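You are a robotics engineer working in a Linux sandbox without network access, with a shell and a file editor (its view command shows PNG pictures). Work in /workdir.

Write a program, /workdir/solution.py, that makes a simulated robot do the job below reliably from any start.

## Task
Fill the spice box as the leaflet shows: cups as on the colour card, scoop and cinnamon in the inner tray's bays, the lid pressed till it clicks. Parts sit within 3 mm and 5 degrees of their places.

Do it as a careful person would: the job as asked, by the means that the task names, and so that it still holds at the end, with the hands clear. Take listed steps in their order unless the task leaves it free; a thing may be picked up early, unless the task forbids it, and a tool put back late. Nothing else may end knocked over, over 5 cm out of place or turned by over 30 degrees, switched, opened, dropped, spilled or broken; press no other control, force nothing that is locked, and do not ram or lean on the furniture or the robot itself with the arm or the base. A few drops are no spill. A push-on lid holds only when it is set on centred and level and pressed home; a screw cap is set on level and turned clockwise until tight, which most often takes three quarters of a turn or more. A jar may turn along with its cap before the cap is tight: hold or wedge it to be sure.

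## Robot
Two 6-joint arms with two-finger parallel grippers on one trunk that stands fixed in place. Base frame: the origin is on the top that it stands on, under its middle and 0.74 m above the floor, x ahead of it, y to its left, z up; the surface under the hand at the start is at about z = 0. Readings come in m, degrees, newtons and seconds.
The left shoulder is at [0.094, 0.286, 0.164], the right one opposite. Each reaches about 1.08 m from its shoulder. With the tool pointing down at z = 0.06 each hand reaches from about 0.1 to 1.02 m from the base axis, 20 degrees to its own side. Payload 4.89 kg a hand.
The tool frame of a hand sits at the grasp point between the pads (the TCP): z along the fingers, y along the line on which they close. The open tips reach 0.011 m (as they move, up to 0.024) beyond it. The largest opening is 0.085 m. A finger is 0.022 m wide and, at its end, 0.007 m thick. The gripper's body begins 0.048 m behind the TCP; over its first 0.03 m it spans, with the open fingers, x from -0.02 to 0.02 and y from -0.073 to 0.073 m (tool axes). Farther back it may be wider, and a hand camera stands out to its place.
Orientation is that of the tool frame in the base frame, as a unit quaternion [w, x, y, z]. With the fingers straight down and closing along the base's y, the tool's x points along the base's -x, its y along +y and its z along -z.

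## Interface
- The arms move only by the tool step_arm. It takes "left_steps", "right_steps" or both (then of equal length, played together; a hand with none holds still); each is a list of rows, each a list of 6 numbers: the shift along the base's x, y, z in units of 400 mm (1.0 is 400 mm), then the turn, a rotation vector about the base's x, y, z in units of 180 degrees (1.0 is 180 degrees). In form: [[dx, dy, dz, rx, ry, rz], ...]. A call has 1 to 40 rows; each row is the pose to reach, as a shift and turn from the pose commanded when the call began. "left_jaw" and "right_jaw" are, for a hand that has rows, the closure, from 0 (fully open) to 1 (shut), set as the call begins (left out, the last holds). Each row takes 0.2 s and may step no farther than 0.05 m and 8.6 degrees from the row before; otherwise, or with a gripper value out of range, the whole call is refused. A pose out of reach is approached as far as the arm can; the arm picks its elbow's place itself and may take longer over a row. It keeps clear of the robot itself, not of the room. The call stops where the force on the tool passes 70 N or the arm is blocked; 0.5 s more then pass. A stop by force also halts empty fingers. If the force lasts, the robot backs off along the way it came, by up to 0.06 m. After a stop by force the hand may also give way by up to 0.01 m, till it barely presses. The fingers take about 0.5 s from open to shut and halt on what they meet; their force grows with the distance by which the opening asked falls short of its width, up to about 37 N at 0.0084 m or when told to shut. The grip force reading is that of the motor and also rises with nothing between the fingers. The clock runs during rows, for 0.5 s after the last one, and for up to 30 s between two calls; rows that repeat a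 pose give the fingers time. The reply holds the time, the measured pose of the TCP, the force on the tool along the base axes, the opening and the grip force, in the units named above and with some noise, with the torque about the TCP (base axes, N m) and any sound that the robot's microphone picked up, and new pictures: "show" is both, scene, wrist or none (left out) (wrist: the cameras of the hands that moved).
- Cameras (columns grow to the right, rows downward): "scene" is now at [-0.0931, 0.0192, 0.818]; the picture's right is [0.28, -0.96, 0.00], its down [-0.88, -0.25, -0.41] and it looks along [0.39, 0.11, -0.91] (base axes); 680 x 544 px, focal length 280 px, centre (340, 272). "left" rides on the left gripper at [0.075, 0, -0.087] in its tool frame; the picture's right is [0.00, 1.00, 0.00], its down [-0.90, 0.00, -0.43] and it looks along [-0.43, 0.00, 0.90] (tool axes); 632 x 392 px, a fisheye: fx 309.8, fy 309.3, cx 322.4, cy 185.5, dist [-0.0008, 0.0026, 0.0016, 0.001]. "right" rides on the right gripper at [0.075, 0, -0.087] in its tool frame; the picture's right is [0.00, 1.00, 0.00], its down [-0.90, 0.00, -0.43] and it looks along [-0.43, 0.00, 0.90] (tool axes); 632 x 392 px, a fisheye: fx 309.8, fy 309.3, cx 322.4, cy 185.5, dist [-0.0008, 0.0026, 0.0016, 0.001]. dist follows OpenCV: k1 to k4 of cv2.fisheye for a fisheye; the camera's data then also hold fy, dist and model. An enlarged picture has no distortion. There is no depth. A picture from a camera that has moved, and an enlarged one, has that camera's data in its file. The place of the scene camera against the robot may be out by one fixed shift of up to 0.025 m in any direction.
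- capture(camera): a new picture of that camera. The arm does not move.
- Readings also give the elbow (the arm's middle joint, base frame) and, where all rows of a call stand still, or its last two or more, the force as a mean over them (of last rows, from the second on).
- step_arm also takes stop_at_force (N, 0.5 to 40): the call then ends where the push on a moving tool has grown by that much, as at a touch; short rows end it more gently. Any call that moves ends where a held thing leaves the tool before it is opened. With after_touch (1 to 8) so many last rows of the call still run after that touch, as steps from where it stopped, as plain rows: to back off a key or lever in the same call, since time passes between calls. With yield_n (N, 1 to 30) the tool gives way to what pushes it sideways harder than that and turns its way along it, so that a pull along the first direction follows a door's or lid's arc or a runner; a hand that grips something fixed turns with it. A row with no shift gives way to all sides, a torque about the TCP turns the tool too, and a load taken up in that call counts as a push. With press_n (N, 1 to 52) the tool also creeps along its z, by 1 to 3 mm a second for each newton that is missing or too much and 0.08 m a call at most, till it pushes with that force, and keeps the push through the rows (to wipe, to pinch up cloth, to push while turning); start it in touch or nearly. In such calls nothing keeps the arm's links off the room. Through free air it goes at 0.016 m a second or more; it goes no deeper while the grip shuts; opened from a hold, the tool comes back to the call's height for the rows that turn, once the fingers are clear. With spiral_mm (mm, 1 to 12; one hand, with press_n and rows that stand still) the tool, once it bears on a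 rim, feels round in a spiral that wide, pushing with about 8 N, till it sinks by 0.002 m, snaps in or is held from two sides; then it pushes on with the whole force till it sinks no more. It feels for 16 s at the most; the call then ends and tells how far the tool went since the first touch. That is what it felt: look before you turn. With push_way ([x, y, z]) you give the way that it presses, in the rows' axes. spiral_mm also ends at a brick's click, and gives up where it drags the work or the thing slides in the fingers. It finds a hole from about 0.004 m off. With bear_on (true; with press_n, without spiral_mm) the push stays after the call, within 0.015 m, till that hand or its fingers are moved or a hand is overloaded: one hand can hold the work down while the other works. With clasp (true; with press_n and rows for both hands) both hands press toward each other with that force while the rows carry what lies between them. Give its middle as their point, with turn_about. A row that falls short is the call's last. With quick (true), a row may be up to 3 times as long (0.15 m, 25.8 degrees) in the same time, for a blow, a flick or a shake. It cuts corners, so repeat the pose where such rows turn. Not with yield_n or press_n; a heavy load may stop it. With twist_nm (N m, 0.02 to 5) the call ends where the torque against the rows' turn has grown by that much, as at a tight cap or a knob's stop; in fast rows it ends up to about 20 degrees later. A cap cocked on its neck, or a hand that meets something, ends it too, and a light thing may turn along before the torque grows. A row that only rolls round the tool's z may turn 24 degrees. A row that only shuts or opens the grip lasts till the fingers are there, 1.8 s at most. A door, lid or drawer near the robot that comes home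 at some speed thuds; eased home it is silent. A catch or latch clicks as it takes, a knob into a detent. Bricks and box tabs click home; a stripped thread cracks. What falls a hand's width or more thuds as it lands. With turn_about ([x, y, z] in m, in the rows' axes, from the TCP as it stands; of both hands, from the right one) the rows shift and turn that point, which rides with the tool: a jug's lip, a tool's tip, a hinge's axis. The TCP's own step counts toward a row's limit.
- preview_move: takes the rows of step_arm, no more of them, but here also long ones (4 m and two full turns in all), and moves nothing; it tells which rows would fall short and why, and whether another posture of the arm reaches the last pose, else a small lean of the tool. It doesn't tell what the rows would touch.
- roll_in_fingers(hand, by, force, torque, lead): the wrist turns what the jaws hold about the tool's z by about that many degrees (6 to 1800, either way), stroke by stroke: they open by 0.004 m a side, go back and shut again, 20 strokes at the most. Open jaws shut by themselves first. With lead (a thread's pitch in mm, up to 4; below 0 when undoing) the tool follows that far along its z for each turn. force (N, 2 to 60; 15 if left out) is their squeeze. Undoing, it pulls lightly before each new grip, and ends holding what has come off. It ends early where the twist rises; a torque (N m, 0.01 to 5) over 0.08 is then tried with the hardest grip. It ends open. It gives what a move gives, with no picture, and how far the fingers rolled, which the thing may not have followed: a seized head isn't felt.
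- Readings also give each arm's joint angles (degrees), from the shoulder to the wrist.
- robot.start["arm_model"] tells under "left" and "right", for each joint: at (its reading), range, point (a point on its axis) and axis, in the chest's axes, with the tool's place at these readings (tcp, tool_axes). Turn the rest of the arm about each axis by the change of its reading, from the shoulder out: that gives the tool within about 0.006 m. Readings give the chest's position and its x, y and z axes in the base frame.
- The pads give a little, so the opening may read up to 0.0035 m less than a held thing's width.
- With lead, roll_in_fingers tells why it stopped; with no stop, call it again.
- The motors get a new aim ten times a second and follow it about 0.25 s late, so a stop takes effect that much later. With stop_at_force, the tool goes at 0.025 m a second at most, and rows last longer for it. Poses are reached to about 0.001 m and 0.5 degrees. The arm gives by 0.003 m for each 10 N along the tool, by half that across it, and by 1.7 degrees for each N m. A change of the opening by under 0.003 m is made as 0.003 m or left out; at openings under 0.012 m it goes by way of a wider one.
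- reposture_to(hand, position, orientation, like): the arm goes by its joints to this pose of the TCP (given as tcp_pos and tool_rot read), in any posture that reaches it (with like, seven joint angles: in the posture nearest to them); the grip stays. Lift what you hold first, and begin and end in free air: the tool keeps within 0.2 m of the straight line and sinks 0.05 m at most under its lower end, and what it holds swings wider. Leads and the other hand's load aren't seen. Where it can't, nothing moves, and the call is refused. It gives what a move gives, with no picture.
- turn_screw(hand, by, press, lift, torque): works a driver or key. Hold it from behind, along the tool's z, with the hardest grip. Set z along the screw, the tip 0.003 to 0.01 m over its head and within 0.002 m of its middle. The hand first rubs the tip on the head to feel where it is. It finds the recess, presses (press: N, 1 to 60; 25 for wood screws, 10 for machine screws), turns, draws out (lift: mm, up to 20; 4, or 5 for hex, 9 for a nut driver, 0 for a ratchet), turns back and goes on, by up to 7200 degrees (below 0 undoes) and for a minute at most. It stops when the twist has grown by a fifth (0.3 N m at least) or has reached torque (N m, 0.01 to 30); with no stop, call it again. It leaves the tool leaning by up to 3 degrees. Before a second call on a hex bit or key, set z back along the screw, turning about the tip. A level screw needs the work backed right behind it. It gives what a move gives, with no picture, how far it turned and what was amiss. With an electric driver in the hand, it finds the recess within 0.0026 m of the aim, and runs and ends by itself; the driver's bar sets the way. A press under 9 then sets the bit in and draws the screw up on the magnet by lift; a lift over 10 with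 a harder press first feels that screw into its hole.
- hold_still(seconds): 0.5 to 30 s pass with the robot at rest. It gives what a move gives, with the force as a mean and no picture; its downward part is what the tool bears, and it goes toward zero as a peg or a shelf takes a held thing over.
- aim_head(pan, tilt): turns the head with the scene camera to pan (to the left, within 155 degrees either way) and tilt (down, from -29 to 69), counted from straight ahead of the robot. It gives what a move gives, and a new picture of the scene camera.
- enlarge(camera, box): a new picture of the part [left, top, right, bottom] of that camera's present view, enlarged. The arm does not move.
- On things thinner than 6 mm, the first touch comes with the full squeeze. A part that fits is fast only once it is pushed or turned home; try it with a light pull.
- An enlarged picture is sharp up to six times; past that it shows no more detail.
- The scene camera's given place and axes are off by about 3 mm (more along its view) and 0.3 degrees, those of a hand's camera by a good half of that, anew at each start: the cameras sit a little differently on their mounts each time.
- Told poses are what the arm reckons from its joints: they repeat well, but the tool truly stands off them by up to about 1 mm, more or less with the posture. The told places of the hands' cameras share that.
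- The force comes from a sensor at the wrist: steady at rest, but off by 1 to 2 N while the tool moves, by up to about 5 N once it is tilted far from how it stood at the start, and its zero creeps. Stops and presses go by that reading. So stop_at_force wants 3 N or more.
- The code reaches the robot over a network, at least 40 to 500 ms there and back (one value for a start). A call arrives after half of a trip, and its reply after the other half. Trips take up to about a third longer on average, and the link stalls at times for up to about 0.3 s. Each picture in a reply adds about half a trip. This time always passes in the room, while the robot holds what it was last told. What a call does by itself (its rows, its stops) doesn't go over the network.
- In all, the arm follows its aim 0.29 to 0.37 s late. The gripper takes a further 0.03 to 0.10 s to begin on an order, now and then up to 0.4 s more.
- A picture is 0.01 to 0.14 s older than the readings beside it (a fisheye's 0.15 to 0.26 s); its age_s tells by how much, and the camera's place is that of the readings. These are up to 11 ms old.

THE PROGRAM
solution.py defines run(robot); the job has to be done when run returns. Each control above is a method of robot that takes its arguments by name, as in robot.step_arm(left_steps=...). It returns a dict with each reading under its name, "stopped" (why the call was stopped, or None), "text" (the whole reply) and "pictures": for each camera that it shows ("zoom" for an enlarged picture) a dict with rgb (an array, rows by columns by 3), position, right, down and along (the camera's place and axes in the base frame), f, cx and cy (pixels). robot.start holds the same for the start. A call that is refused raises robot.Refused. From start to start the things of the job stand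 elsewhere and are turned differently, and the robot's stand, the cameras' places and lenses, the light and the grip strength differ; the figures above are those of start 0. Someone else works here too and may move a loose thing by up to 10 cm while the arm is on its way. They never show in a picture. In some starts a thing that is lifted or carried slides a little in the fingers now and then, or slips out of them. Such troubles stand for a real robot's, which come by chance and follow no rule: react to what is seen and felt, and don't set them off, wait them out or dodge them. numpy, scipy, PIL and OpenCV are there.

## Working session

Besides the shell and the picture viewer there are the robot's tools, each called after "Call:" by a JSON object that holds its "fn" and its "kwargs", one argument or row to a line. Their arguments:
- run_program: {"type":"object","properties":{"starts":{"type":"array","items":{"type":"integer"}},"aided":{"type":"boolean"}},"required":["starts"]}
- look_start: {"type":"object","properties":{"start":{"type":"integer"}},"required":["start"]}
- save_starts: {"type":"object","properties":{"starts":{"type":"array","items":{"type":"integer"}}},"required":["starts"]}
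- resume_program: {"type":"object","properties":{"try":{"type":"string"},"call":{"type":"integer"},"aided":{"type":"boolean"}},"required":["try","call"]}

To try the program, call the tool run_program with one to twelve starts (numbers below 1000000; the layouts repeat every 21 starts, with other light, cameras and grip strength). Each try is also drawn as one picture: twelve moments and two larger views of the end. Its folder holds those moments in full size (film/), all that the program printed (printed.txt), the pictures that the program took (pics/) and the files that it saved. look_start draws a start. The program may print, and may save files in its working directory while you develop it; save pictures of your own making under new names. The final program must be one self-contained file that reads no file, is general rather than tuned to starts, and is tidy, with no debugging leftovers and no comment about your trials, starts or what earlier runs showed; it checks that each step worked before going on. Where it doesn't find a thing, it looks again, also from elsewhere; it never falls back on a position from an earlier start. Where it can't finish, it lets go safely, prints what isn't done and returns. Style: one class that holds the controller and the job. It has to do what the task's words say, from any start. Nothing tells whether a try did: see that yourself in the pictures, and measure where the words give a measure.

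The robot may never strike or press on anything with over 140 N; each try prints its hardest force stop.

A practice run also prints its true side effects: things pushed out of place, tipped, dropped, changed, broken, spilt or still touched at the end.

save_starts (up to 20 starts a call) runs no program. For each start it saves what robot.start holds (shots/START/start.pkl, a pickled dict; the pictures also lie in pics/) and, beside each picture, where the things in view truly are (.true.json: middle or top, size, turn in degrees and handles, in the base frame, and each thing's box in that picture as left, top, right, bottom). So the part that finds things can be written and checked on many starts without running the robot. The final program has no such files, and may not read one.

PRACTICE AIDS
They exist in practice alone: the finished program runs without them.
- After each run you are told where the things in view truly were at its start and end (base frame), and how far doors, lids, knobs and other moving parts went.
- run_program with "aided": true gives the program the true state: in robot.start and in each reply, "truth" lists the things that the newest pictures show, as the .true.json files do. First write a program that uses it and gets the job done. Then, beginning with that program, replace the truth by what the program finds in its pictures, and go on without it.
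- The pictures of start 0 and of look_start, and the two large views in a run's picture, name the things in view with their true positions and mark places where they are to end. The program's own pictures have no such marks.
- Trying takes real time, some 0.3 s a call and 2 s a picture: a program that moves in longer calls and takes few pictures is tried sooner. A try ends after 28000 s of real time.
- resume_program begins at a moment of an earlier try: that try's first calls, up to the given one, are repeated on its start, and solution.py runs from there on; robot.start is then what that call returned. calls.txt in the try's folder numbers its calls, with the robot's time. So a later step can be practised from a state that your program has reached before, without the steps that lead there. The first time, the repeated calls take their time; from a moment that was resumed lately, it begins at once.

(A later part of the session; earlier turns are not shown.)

View /tmp/lay1.png

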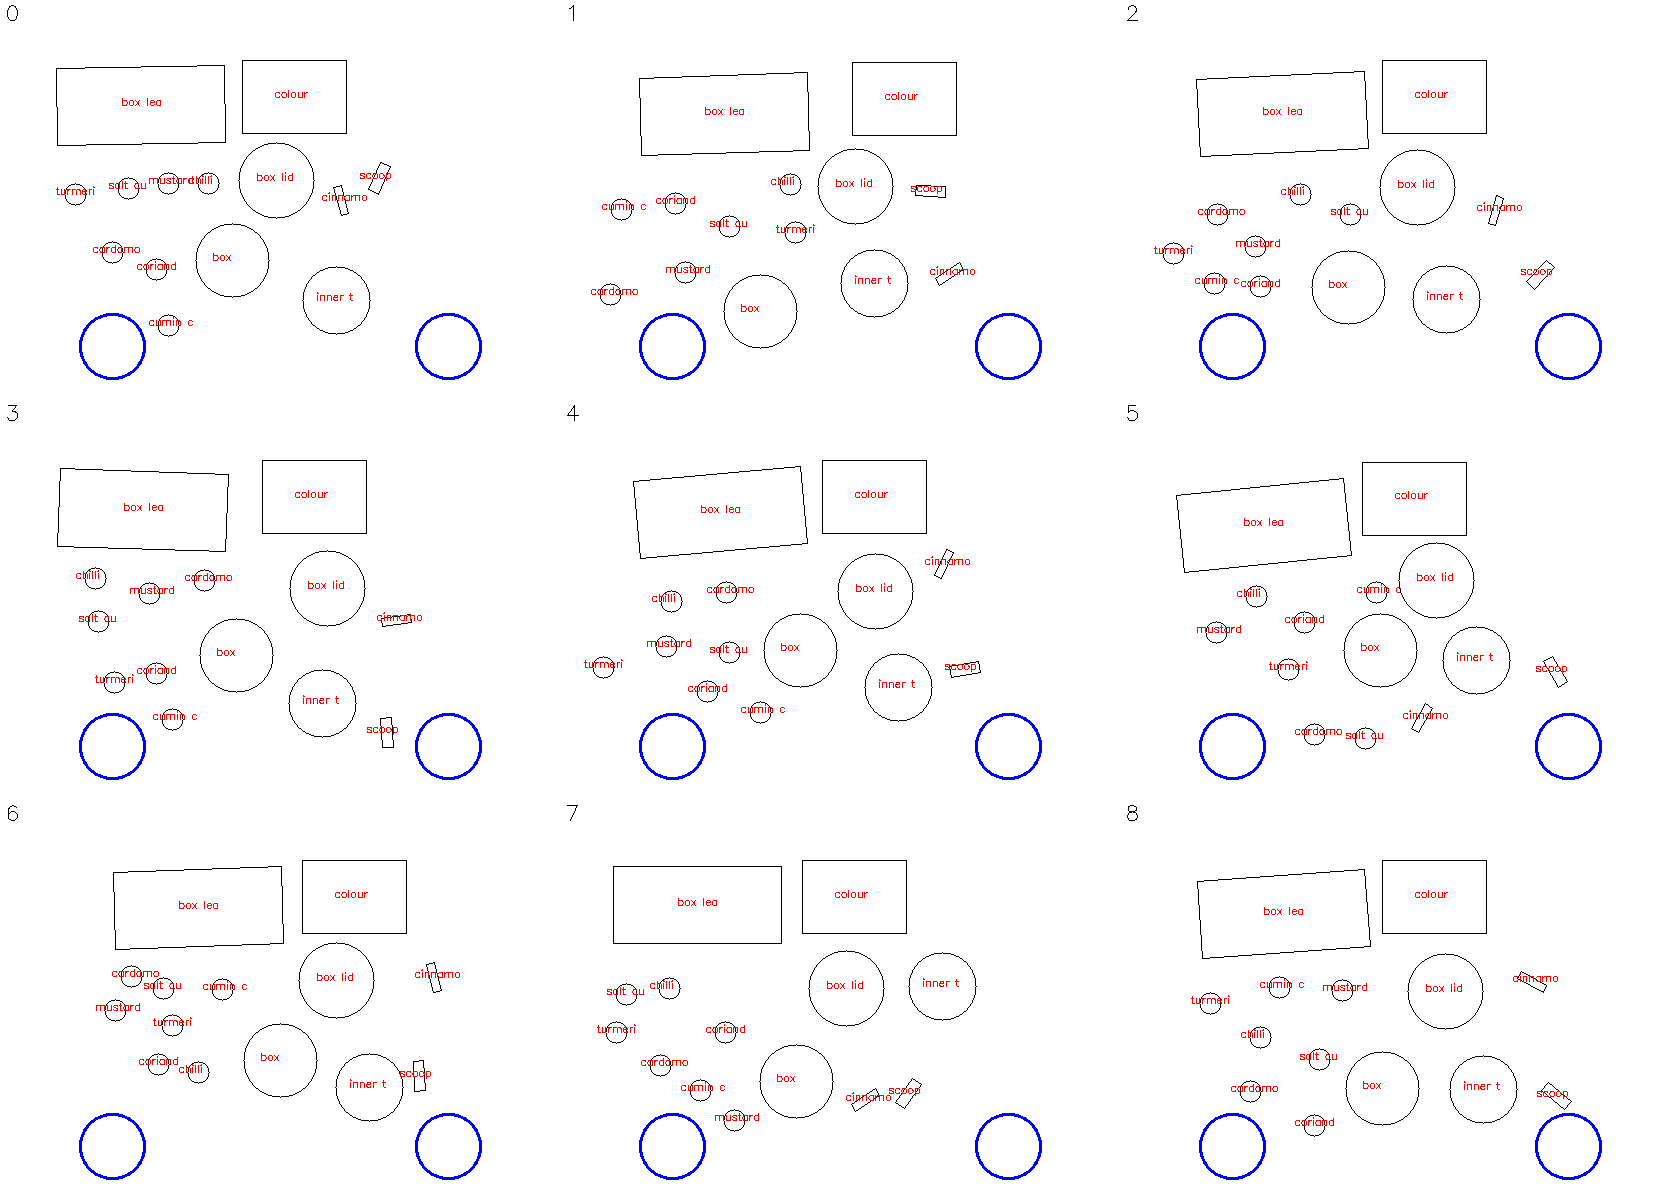

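View /tmp/lay2.png

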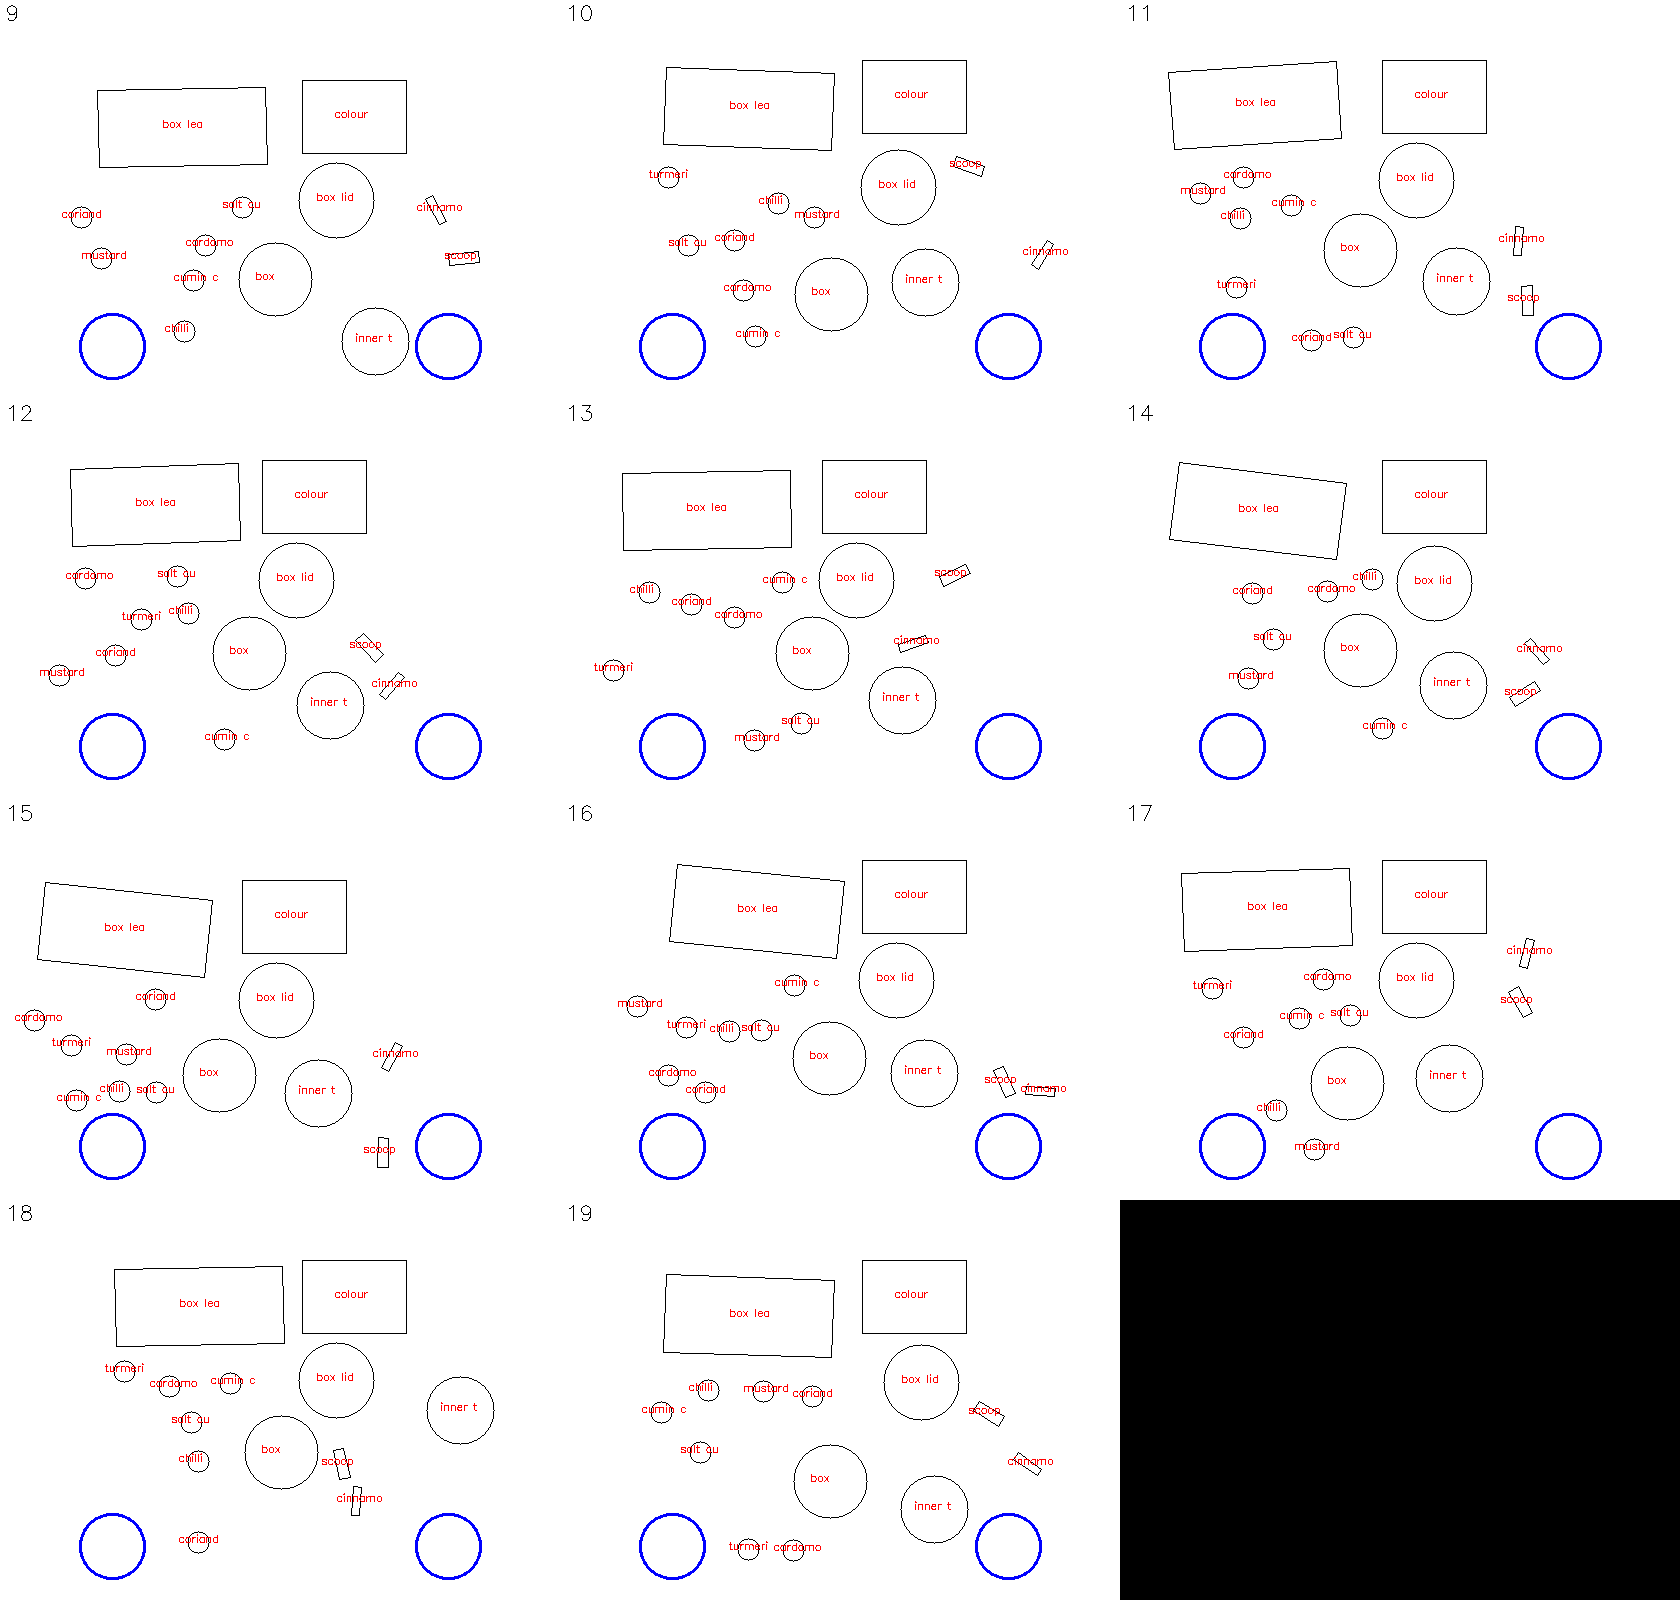

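```bash
cd /workdir; mkdir -p dev; cat > dev/common.py <<'E'
import numpy as np, cv2, pickle, time
from scipy.spatial.transform import Rotation as Rot
def q2R(q): return Rot.from_quat([q[1],q[2],q[3],q[0]])
DOWN=Rot.from_quat([0,1,0,0])
def tool(yaw=0,pitch=0):
    return Rot.from_euler('z',yaw,degrees=True)*Rot.from_euler('y',pitch,degrees=True)*DOWN
class X:
    def __init__(s,robot):
        s.r=robot; s.last=robot.start
        s.p={h:np.array(s.last[h+'_tcp_pos']) for h in('left','right')}
        s.R={h:q2R(s.last[h+'_tool_rot']) for h in('left','right')}
        s.n=0
    def move(s,h,p,R=None,step=0.04,jaw=None,**kw):
        p=np.array(p,float); R=s.R[h] if R is None else R
        d=p-s.p[h]; rv=(R*s.R[h].inv()).as_rotvec()
        n=int(max(1,np.ceil(np.linalg.norm(d)/step),np.ceil(np.degrees(np.linalg.norm(rv))/8)))
        rows=[list(d*(i+1)/n/0.4)+list(rv*(i+1)/n/np.pi) for i in range(n)]
        rows+= [rows[-1]]*kw.pop('hold',1)
        a={h+'_steps':rows}
        if jaw is not None:a[h+'_jaw']=jaw
        r=s.r.step_arm(**a,**kw); s.last=r
        s.p[h]=p; s.R[h]=R
        if r['stopped']:
            print('STOP',r['stopped']); s.p[h]=np.array(r[h+'_tcp_pos']); s.R[h]=q2R(r[h+'_tool_rot'])
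        return r
    def save(s,name,r):
        for c,p in r['pictures'].items():
            cv2.imwrite(f'{name}_{c}.png',p['rgb'][:,:,::-1])
        pickle.dump(r,open(name+'.pkl','wb'))
E
cat dev/common.py > solution.py; cat >> solution.py <<'E'
def run(robot):
    x=X(robot)
    T={t['name']:t for t in robot.start['truth']} if isinstance(robot.start['truth'],list) else robot.start['truth']
    print(robot.start['truth'])
    r=x.move('left',[0.3,0.6,0.4]);print(r['text'])
    r=x.move('right',[0.3,-0.55,0.4]);print(r['text'])
    r=robot.aim_head(pan=10,tilt=50); x.save('a',r); print(r['text'])
    for t in r['truth']:
        if 'box' in t and t['name'] in('spice box leaflet','colour card','inner tray','spice box','spice box lid'):
            b=t['box']; z=robot.enlarge(camera='scene',box=[b[0]-5,b[1]-5,b[2]+5,b[3]+5]); x.save('z_'+t['name'].replace(' ','_'),z); print(z['text'])
    x.move('left',[0.45,0.35,0.3],tool(0,0)); 
    r=x.move('left',[0.47,0.35,0.28],tool(0,-25),show='wrist'); x.save('leaf',r); print(r['text'])
    for i,b in enumerate([[130,0,330,130],[310,0,510,130],[130,110,330,240],[310,110,510,240],[130,220,330,350],[310,220,510,350]]):
        z=robot.enlarge(camera='left',box=b); x.save(f'leaf{i}',z)
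E
```

```text
(no output)
```

Call:
{"fn": "run_program", "kwargs": {
  "starts": [0],
  "aided": true
}}

```text
start 0: the program ran to its end; ended at 14 s after 11 calls; force stops 0; side effects: none; picture: runs/003_start0/film.png
truly, at the start (base frame, m): spice box middle [0.273, 0.119, 0.037], turned -95.0 degrees; salt cup middle [0.455, 0.379, 0.019], turned 13.0 degrees; turmeric cup middle [0.439, 0.511, 0.019], turned 155.0 degrees; chilli cup middle [0.466, 0.179, 0.019], turned -10.0 degrees; cardamom cup middle [0.294, 0.419, 0.019], turned -36.0 degrees; mustard seed cup middle [0.466, 0.278, 0.019], turned 59.0 degrees; coriander cup middle [0.251, 0.31, 0.019], turned -68.0 degrees; cumin cup middle [0.111, 0.28, 0.019], turned 176.0 degrees; inner tray middle [0.175, -0.142, 0.014], turned 11.0 degrees; spice scoop middle [0.479, -0.249, 0.007], turned 157.0 degrees; cinnamon bundle middle [0.424, -0.153, 0.009], turned -165.0 degrees; spice box lid middle [0.473, 0.01, 0.02], turned -90.0 degrees; colour card middle [0.682, -0.035, 0.124], turned -90.0 degrees; spice box leaflet middle [0.662, 0.347, 0.133], turned -89.0 degrees
truly, at the end (base frame, m): spice box middle [0.273, 0.119, 0.037], turned -95.0 degrees; salt cup middle [0.455, 0.379, 0.019], turned 13.0 degrees; turmeric cup middle [0.439, 0.511, 0.019], turned 155.0 degrees; chilli cup middle [0.466, 0.179, 0.019], turned -10.0 degrees; cardamom cup middle [0.294, 0.419, 0.019], turned -36.0 degrees; mustard seed cup middle [0.466, 0.278, 0.019], turned 59.0 degrees; coriander cup middle [0.251, 0.31, 0.019], turned -68.0 degrees; cumin cup middle [0.111, 0.28, 0.019], turned 176.0 degrees; inner tray middle [0.175, -0.142, 0.014], turned 11.0 degrees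; spice scoop middle [0.479, -0.249, 0.007], turned 157.0 degrees; cinnamon bundle middle [0.424, -0.153, 0.009], turned -165.0 degrees; spice box lid middle [0.473, 0.01, 0.02], turned -90.0 degrees; spice box leaflet middle [0.662, 0.347, 0.133], turned -89.0 degrees
 -0.0001, 0.1641]
chest axes: [[1.0, 0.0001, 0.0], [-0.0001, 1.0, 0.0], [0.0, 0.0, 1.0]]
head pan, tilt: [16.1, 66.0]
time: 6.3
left_tcp_pos: [0.3001, 0.5995, 0.4004]
left_tool_rot: [0.0, 0.0, 1.0, 0.0]
left_force: [-0.3, -0.1, 0.0]
left_wrist_torque: [0.02, -0.07, 0.0]
left_gripper_width: 0.0851
left_gripper_force: 0.0
left_joint angles: [-63.4, -29.4, 0.0, 103.4, 74.0, 90.0, -63.4]
left_elbow: [-0.0272, 0.2299, 0.5341]
right_tcp_pos: [0.2994, -0.5494, 0.3995]
right_tool_rot: [0.001, 0.0, 1.0, 0.0]
right_force: [-0.2, 0.2, 0.2]
right_wrist_torque: [-0.02, -0.01, -0.01]
right_gripper_width: 0.0851
right_gripper_force: 0.1
right_joint angles: [-58.0, -33.7, 0.0, 105.2, 71.6, 89.9, -58.0]
right_elbow: [-0.059, -0.2161, 0.5181]
right joints allow a turn about the tool's z of: [230.0, -110.0]
chest position: [-0.0, -0.0001, 0.1641]
chest axes: [[1.0, 0.0, 0.0], [0.0, 1.0, 0.0], [0.0, 0.0, 1.0]]
head pan, tilt: [16.1, 66.0]
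time: 7.7
left_tcp_pos: [0.3001, 0.5996, 0.4004]
left_tool_rot: [0.0, 0.0, 1.0, 0.0]
left_force: [-0.2, 0.1, 0.0]
left_wrist_torque: [-0.01, -0.05, 0.0]
left_gripper_width: 0.0851
left_gripper_force: 0.1
left_joint angles: [-63.4, -29.4, 0.0, 103.4, 74.0, 90.0, -63.4]
left_elbow: [-0.0272, 0.2299, 0.5341]
right_tcp_pos: [0.2995, -0.5495, 0.3997]
right_tool_rot: [0.0, 0.0, 1.0, -0.001]
right_force: [-0.3, 0.4, 0.1]
right_wrist_torque: [-0.04, -0.04, -0.01]
right_gripper_width: 0.0851
right_gripper_force: 0.1
right_joint angles: [-57.9, -33.6, 0.0, 105.2, 71.6, 90.0, -57.9]
right_elbow: [-0.0589, -0.2169, 0.5182]
chest position: [-0.0, -0.0001, 0.1641]
chest axes: [[1.0, 0.0, 0.0], [0.0, 1.0, 0.0], [0.0, 0.0, 1.0]]
head pan, tilt: [10.0, 49.9]
time: 12.1
left_tcp_pos: [0.4694, 0.3502, 0.2803]
left_tool_rot: [0.218, 0.0, 0.976, 0.001]
left_force: [1.0, 0.7, 0.1]
left_wrist_torque: [-0.09, 0.12, -0.01]
left_gripper_width: 0.0851
left_gripper_force: 0.0
left_joint angles: [-12.3, -26.4, 0.0, 129.2, 127.6, 84.9, -11.2]
left_elbow: [-0.123, 0.3729, 0.545]
right_tcp_pos: [0.2995, -0.5494, 0.3997]
right_tool_rot: [0.0, 0.0, 1.0, 0.0]
right_force: [-0.1, 0.0, 0.2]
right_wrist_torque: [0.0, -0.01, 0.0]
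right_gripper_width: 0.0851
right_gripper_force: 0.0
right_joint angles: [-57.9, -33.6, 0.0, 105.2, 71.6, 90.0, -57.9]
right_elbow: [-0.0589, -0.2169, 0.5182]
left joints allow a turn about the tool's z of: [160.0, -180.0]
chest position: [-0.0, -0.0001, 0.1641]
chest axes: [[1.0, 0.0, 0.0], [0.0, 1.0, 0.0], [0.0, 0.0, 1.0]]
head pan, tilt: [10.0, 49.9]
```

```bash
cd /workdir/runs/003_start0; ls . pics film; cat calls.txt; head -c 1500 printed.txt
```

```text
.:
a.pkl
a_scene.png
calls.txt
film
film.png
leaf.pkl
leaf0.pkl
leaf0_zoom.png
leaf1.pkl
leaf1_zoom.png
leaf2.pkl
leaf2_zoom.png
leaf3.pkl
leaf3_zoom.png
leaf4.pkl
leaf4_zoom.png
leaf5.pkl
leaf5_zoom.png
leaf_left.png
pics
printed.txt
solution.py

film:
00_0s.png
01_0s.png
02_6s.png
03_6s.png
04_6s.png
05_8s.png
06_8s.png
07_13s.png
08_13s.png
09_13s.png
10_14s.png
11_14s.png

pics:
000_left.json
000_left.png
000_right.json
000_right.png
000_scene.json
000_scene.png
004_scene.json
004_scene.png
006_left.json
006_left.png
007_zoom.json
007_zoom.png
008_zoom.json
008_zoom.png
010_zoom.json
010_zoom.png
011_zoom.json
011_zoom.png
012_zoom.json
012_zoom.png
013_zoom.json
013_zoom.png
1 2.5 s step_arm
2 6.3 s step_arm
3 7.7 s aim_head
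4 10.4 s step_arm
5 12.1 s step_arm
6 12.4 s enlarge
7 12.7 s enlarge
8 13.0 s enlarge
9 13.3 s enlarge
10 13.7 s enlarge
11 13.9 s enlarge
[{'name': 'spice box', 'centre': [0.273, 0.119, 0.037], 'size': [0.186, 0.186, 0.074], 'yaw': -95.0, 'tilt': 0, 'foot_top_z': [0.0, 0.074]}, {'name': 'salt cup', 'centre': [0.455, 0.379, 0.019], 'size': [0.056, 0.056, 0.038], 'yaw': 13.0, 'tilt': 0, 'foot_top_z': [0.0, 0.038]}, {'name': 'turmeric cup', 'centre': [0.439, 0.511, 0.019], 'size': [0.056, 0.056, 0.038], 'yaw': 155.0, 'tilt': 0, 'foot_top_z': [0.0, 0.038]}, {'name': 'chilli cup', 'centre': [0.466, 0.179, 0.019], 'size': [0.056, 0.056, 0.038], 'yaw': -10.0, 'tilt': 0, 'foot_top_z': [0.0, 0.038]}, {'name': 'cardamom cup', 'centre': [0.294, 0.419, 0.019], 'size': [0.056, 0.056, 0.038], 'yaw': -36.0, 'tilt': 0, 'foot_top_z': [0.0, 0.038]}, {'name': 'mustard seed cup', 'centre': [0.466, 0.278, 0.019], 'size': [0.056, 0.056, 0.038], 'yaw': 59.0, 'tilt': 0, 'foot_top_z': [0.0, 0.038]}, {'name': 'coriander cup', 'centre': [0.251, 0.31, 0.019], 'size': [0.056, 0.056, 0.038], 'yaw': -68.0, 'tilt': 0, 'foot_top_z': [0.0, 0.038]}, {'name': 'cumin cup', 'centre': [0.111, 0.28, 0.019], 'size': [0.056, 0.056, 0.038], 'yaw': 176.0, 'tilt': 0, 'foot_top_z': [0.0, 0.038]}, {'name': 'inner tray', 'centre': [0.175, -0.142, 0.014], 'size': [0.174, 0.174, 0.027], 'yaw': 11.0, 'tilt': 0, 'foot_top_z': [0.0, 0.027]}, {'name': 'spice scoop', 'centre': [0.479, -0.249, 0.007], 'size': [0.074, 0.027, 0.014], 'yaw': 157.0, 'tilt': 0, 'foot_top_z': [0.0, 0.014]}, {'name': 'cinnamon bundle', 'centre': [0.424, -0.153, 0.009], 'size': [0.072, 0.02
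```

View /workdir/runs/003_start0/film.png

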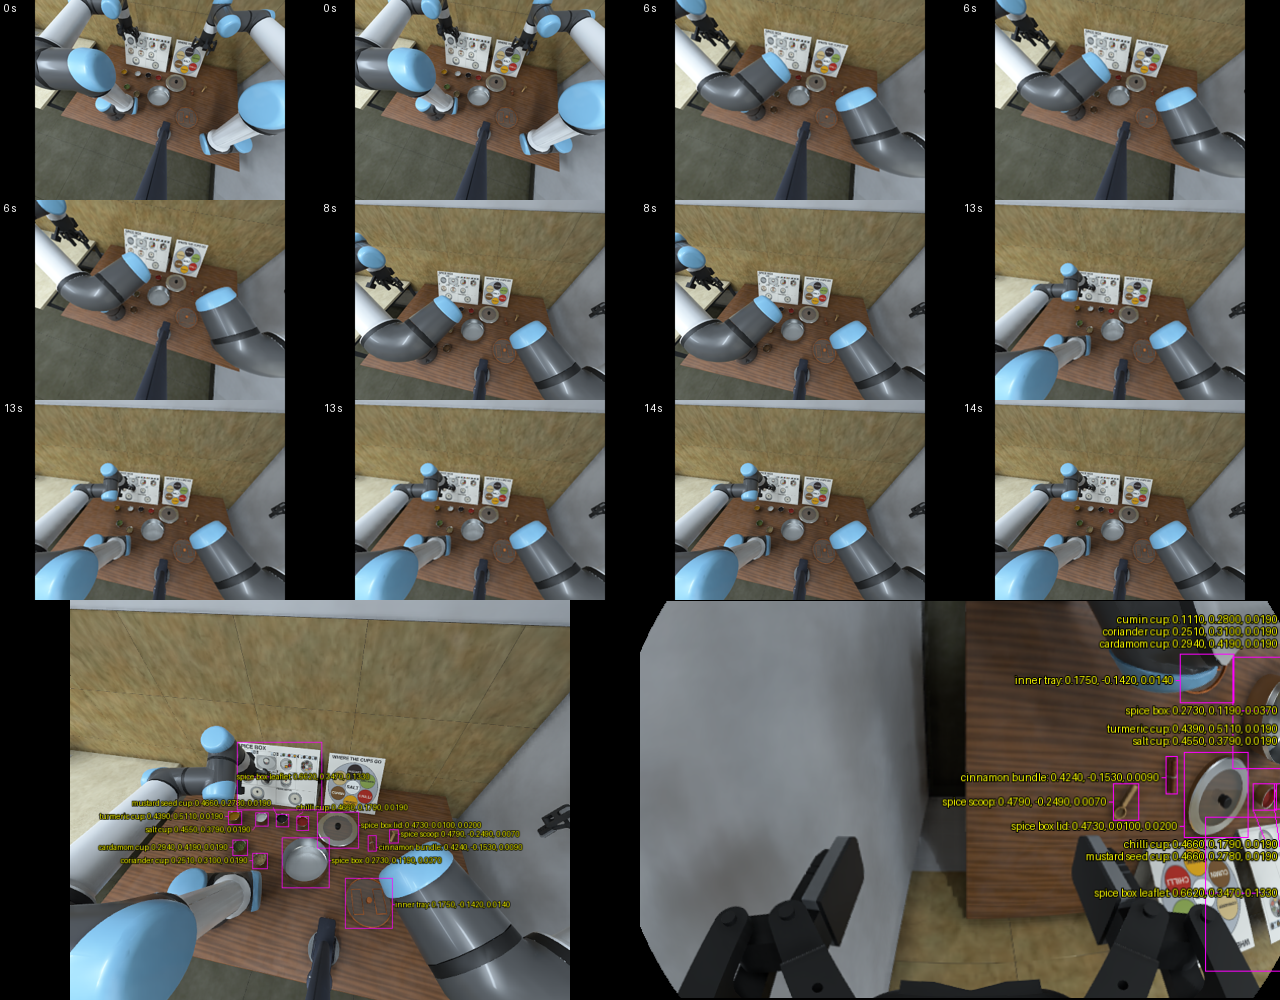

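View /workdir/runs/003_start0/leaf_left.png

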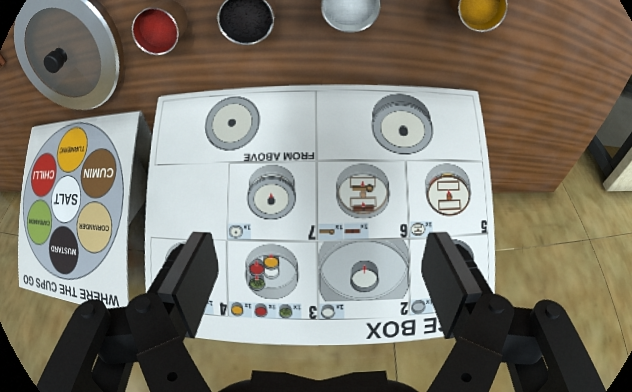

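View /workdir/runs/003_start0/a_scene.png

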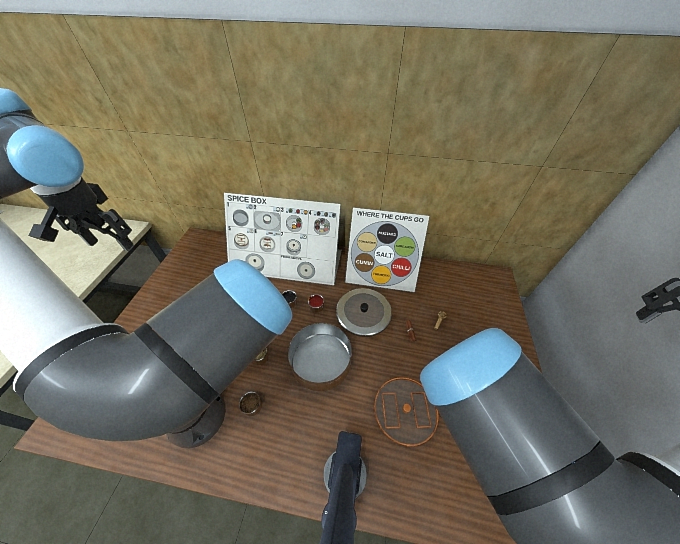

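```bash
cd /workdir/runs/003_start0; cat pics/007_zoom.json; python3 -c "
import cv2
print(cv2.imread('leaf0_zoom.png').shape)
import pickle
print(pickle.load(open('leaf0.pkl','rb'))['text'])
print(pickle.load(open('a.pkl','rb'))['truth'])
"
```

```text
{"position": [0.3634, 0.3498, 0.3274], "right": [0.0005, 1.0, 0.0023], "down": [0.6331, -0.002, 0.7741], "along": [0.7741, 0.0011, -0.6331], "f": 729.2, "cx": 611.3, "cy": 677.1, "age_s": 0.203}(632, 632, 3)
2.35 times; it has an f, cx and cy of its own
[{'name': 'spice box', 'centre': [0.273, 0.119, 0.037], 'size': [0.186, 0.186, 0.074], 'yaw': -95.0, 'tilt': 0, 'foot_top_z': [0.0, 0.074]}, {'name': 'salt cup', 'centre': [0.455, 0.379, 0.019], 'size': [0.056, 0.056, 0.038], 'yaw': 13.0, 'tilt': 0, 'foot_top_z': [0.0, 0.038]}, {'name': 'turmeric cup', 'centre': [0.439, 0.511, 0.019], 'size': [0.056, 0.056, 0.038], 'yaw': 155.0, 'tilt': 0, 'foot_top_z': [0.0, 0.038]}, {'name': 'chilli cup', 'centre': [0.466, 0.179, 0.019], 'size': [0.056, 0.056, 0.038], 'yaw': -10.0, 'tilt': 0, 'foot_top_z': [0.0, 0.038]}, {'name': 'cardamom cup', 'centre': [0.294, 0.419, 0.019], 'size': [0.056, 0.056, 0.038], 'yaw': -36.0, 'tilt': 0, 'foot_top_z': [0.0, 0.038]}, {'name': 'mustard seed cup', 'centre': [0.466, 0.278, 0.019], 'size': [0.056, 0.056, 0.038], 'yaw': 59.0, 'tilt': 0, 'foot_top_z': [0.0, 0.038]}, {'name': 'coriander cup', 'centre': [0.251, 0.31, 0.019], 'size': [0.056, 0.056, 0.038], 'yaw': -68.0, 'tilt': 0, 'foot_top_z': [0.0, 0.038]}, {'name': 'cumin cup', 'centre': [0.111, 0.28, 0.019], 'size': [0.056, 0.056, 0.038], 'yaw': 176.0, 'tilt': 0, 'foot_top_z': [0.0, 0.038]}, {'name': 'inner tray', 'centre': [0.175, -0.142, 0.014], 'size': [0.174, 0.174, 0.027], 'yaw': 11.0, 'tilt': 0, 'foot_top_z': [0.0, 0.027]}, {'name': 'spice scoop',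 'centre': [0.479, -0.249, 0.007], 'size': [0.074, 0.027, 0.014], 'yaw': 157.0, 'tilt': 0, 'foot_top_z': [0.0, 0.014]}, {'name': 'cinnamon bundle', 'centre': [0.424, -0.153, 0.009], 'size': [0.072, 0.02, 0.019], 'yaw': -165.0, 'tilt': 0, 'foot_top_z': [0.0, 0.019]}, {'name': 'spice box lid', 'centre': [0.473, 0.01, 0.02], 'size': [0.194, 0.194, 0.04], 'yaw': -90.0, 'tilt': 0, 'foot_top_z': [0.0, 0.04]}]
```

```bash
cd /workdir; cat >> dev/common.py <<'E'
def proj(p,P):
    d=np.array(P,float)-p['position']; c=np.stack([d@p['right'],d@p['down'],d@p['along']],-1)
    if p.get('model')=='fisheye':
        r=np.hypot(c[...,0],c[...,1]); th=np.arctan2(r,c[...,2]); k=p['dist']
        td=th*(1+k[0]*th**2+k[1]*th**4+k[2]*th**6+k[3]*th**8); s=td/np.maximum(r,1e-9)
        return np.stack([p['cx']+p['f']*c[...,0]*s,p['cy']+p['fy']*c[...,1]*s],-1)
    return np.stack([p['cx']+p['f']*c[...,0]/c[...,2],p['cy']+p['f']*c[...,1]/c[...,2]],-1)
E
cat dev/common.py > solution.py; cat >> solution.py <<'E'
def run(robot):
    x=X(robot)
    T={t['name']:t for t in robot.start['truth']}
    r=x.move('left',[0.45,0.3,0.4])
    r=x.move('right',[0.45,-0.35,0.4])
    def zoom(cam,pic,P,half,name):
        u=proj(pic,P); z=robot.enlarge(camera=cam,box=[int(u[0]-half),int(u[1]-half),int(u[0]+half),int(u[1]+half)]); x.save(name,z); print(name,z['text'])
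    x.move('left',[0.48,0.35,0.33],tool(0,-25)); 
    r=x.move('left',[0.5,0.35,0.33],tool(0,-45),show='wrist'); x.save('leaf',r); pic=r['pictures']['left']
    # leaflet plane from (0.565,.,0) to (0.76,.,0.265)
    def LP(u,v): return [0.76-v*0.195,0.347+0.21-u*0.42,0.265*(1-v)]
    for j,v in enumerate([0.25,0.55,0.85]):
        for i,u in enumerate([0.125,0.375,0.625,0.875]):
            try: zoom('left',pic,LP(u,v),62,f'L{j}{i}')
            except robot.Refused as e: print(e)
    x.move('left',[0.45,0.35,0.35],tool(0,0)); 
    def look(h,name,dz=0.16,half=90,yaw=0):
        c=np.array(T[name]['centre'])
        x.move(h,[x.p[h][0],x.p[h][1],0.25],tool(yaw,0))
        r=x.move(h,[c[0]+0.03,c[1],dz],tool(yaw,0),show='wrist',hold=2); n=name.replace(' ','_'); x.save(n,r)
        zoom(h,r['pictures'][h],c,half,n+'_z')
    look('left','spice box',0.18,140)
    look('left','salt cup',0.12,60)
    look('left','cardamom cup',0.12,60)
    look('left','coriander cup',0.12,60)
    x.move('left',[0.45,0.45,0.35],tool(0,0)); 
    look('right','inner tray',0.16,130)
    look('right','spice scoop',0.12,70)
    look('right','cinnamon bundle',0.12,70)
    look('right','spice box lid',0.18,140)
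E
```

```text
(no output)
```

Call:
{"fn": "run_program", "kwargs": {
  "starts": [0],
  "aided": true
}}

```text
start 0: the program crashed; ended at 18 s after 20 calls; force stops 0; side effects: none; picture: runs/004_start0/film.png
truly, at the start (base frame, m): spice box middle [0.273, 0.119, 0.037], turned -95.0 degrees; salt cup middle [0.455, 0.379, 0.019], turned 13.0 degrees; turmeric cup middle [0.439, 0.511, 0.019], turned 155.0 degrees; chilli cup middle [0.466, 0.179, 0.019], turned -10.0 degrees; cardamom cup middle [0.294, 0.419, 0.019], turned -36.0 degrees; mustard seed cup middle [0.466, 0.278, 0.019], turned 59.0 degrees; coriander cup middle [0.251, 0.31, 0.019], turned -68.0 degrees; cumin cup middle [0.111, 0.28, 0.019], turned 176.0 degrees; inner tray middle [0.175, -0.142, 0.014], turned 11.0 degrees; spice scoop middle [0.479, -0.249, 0.007], turned 157.0 degrees; cinnamon bundle middle [0.424, -0.153, 0.009], turned -165.0 degrees; spice box lid middle [0.473, 0.01, 0.02], turned -90.0 degrees; colour card middle [0.682, -0.035, 0.124], turned -90.0 degrees; spice box leaflet middle [0.662, 0.347, 0.133], turned -89.0 degrees
truly, at the end (base frame, m): spice box middle [0.273, 0.119, 0.037], turned -95.0 degrees; salt cup middle [0.455, 0.379, 0.019], turned 13.0 degrees; turmeric cup middle [0.439, 0.511, 0.019], turned 155.0 degrees; chilli cup middle [0.466, 0.179, 0.019], turned -10.0 degrees; cardamom cup middle [0.294, 0.419, 0.019], turned -36.0 degrees; mustard seed cup middle [0.466, 0.278, 0.019], turned 59.0 degrees; coriander cup middle [0.251, 0.31, 0.019], turned -68.0 degrees; cumin cup middle [0.111, 0.28, 0.019], turned 176.0 degrees; inner tray middle [0.175, -0.142, 0.014], turned 11.0 degrees; spice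 scoop middle [0.479, -0.249, 0.007], turned 157.0 degrees; cinnamon bundle middle [0.424, -0.153, 0.009], turned -165.0 degrees; spice box lid middle [0.473, 0.01, 0.02], turned -90.0 degrees; colour card middle [0.682, -0.035, 0.124], turned -90.0 degrees; spice box leaflet middle [0.662, 0.347, 0.133], turned -89.0 degrees
L00 4.04 times; it has an f, cx and cy of its own
L01 4.80 times; it has an f, cx and cy of its own
L02 4.78 times; it has an f, cx and cy of its own
L03 3.97 times; it has an f, cx and cy of its own
L10 3.49 times; it has an f, cx and cy of its own
L11 4.17 times; it has an f, cx and cy of its own
L12 4.13 times; it has an f, cx and cy of its own
L13 3.43 times; it has an f, cx and cy of its own
-57 is not a number from 0 to 392
-66 is not a number from 0 to 392
-66 is not a number from 0 to 392
-55 is not a number from 0 to 392
Traceback (most recent call last):
  File "solution.py", line 58, in run
    look('left','spice box',0.18,140)
    ~~~~^^^^^^^^^^^^^^^^^^^^^^^^^^^^^
  File "solution.py", line 57, in look
    zoom(h,r['pictures'][h],c,half,n+'_z')
    ~~~~^^^^^^^^^^^^^^^^^^^^^^^^^^^^^^^^^^
  File "solution.py", line 43, in zoom
    u=proj(pic,P); z=robot.enlarge(camera=cam,box=[int(u[0]-half),int(u[1]-half),int(u[0]+half),int(u[1]+half)]); x.save(name,z); print(name,z['text'])
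                     ~~~~~~~~~~~~~^^^^^^^^^^^^^^^^^^^^^^^^^^^^^^^^^^^^^^^^^^^^^^^^^^^^^^^^^^^^^^^^^^^^^^^^^^^^^^
Refused: -30 is not a number from 0 to 392
```

```bash
cd /workdir/runs/004_start0; python3 -c "
import cv2,numpy as np
r=lambda n:cv2.resize(cv2.imread(n+'_zoom.png')[::-1,::-1],(632,632))
cv2.imwrite('/tmp/m0.png',np.vstack([np.hstack([r('L00'),r('L01')]),np.hstack([r('L02'),r('L03')])]))
cv2.imwrite('/tmp/m1.png',np.vstack([np.hstack([r('L10'),r('L11')]),np.hstack([r('L12'),r('L13')])]))
"
```

```text
(no output)
```

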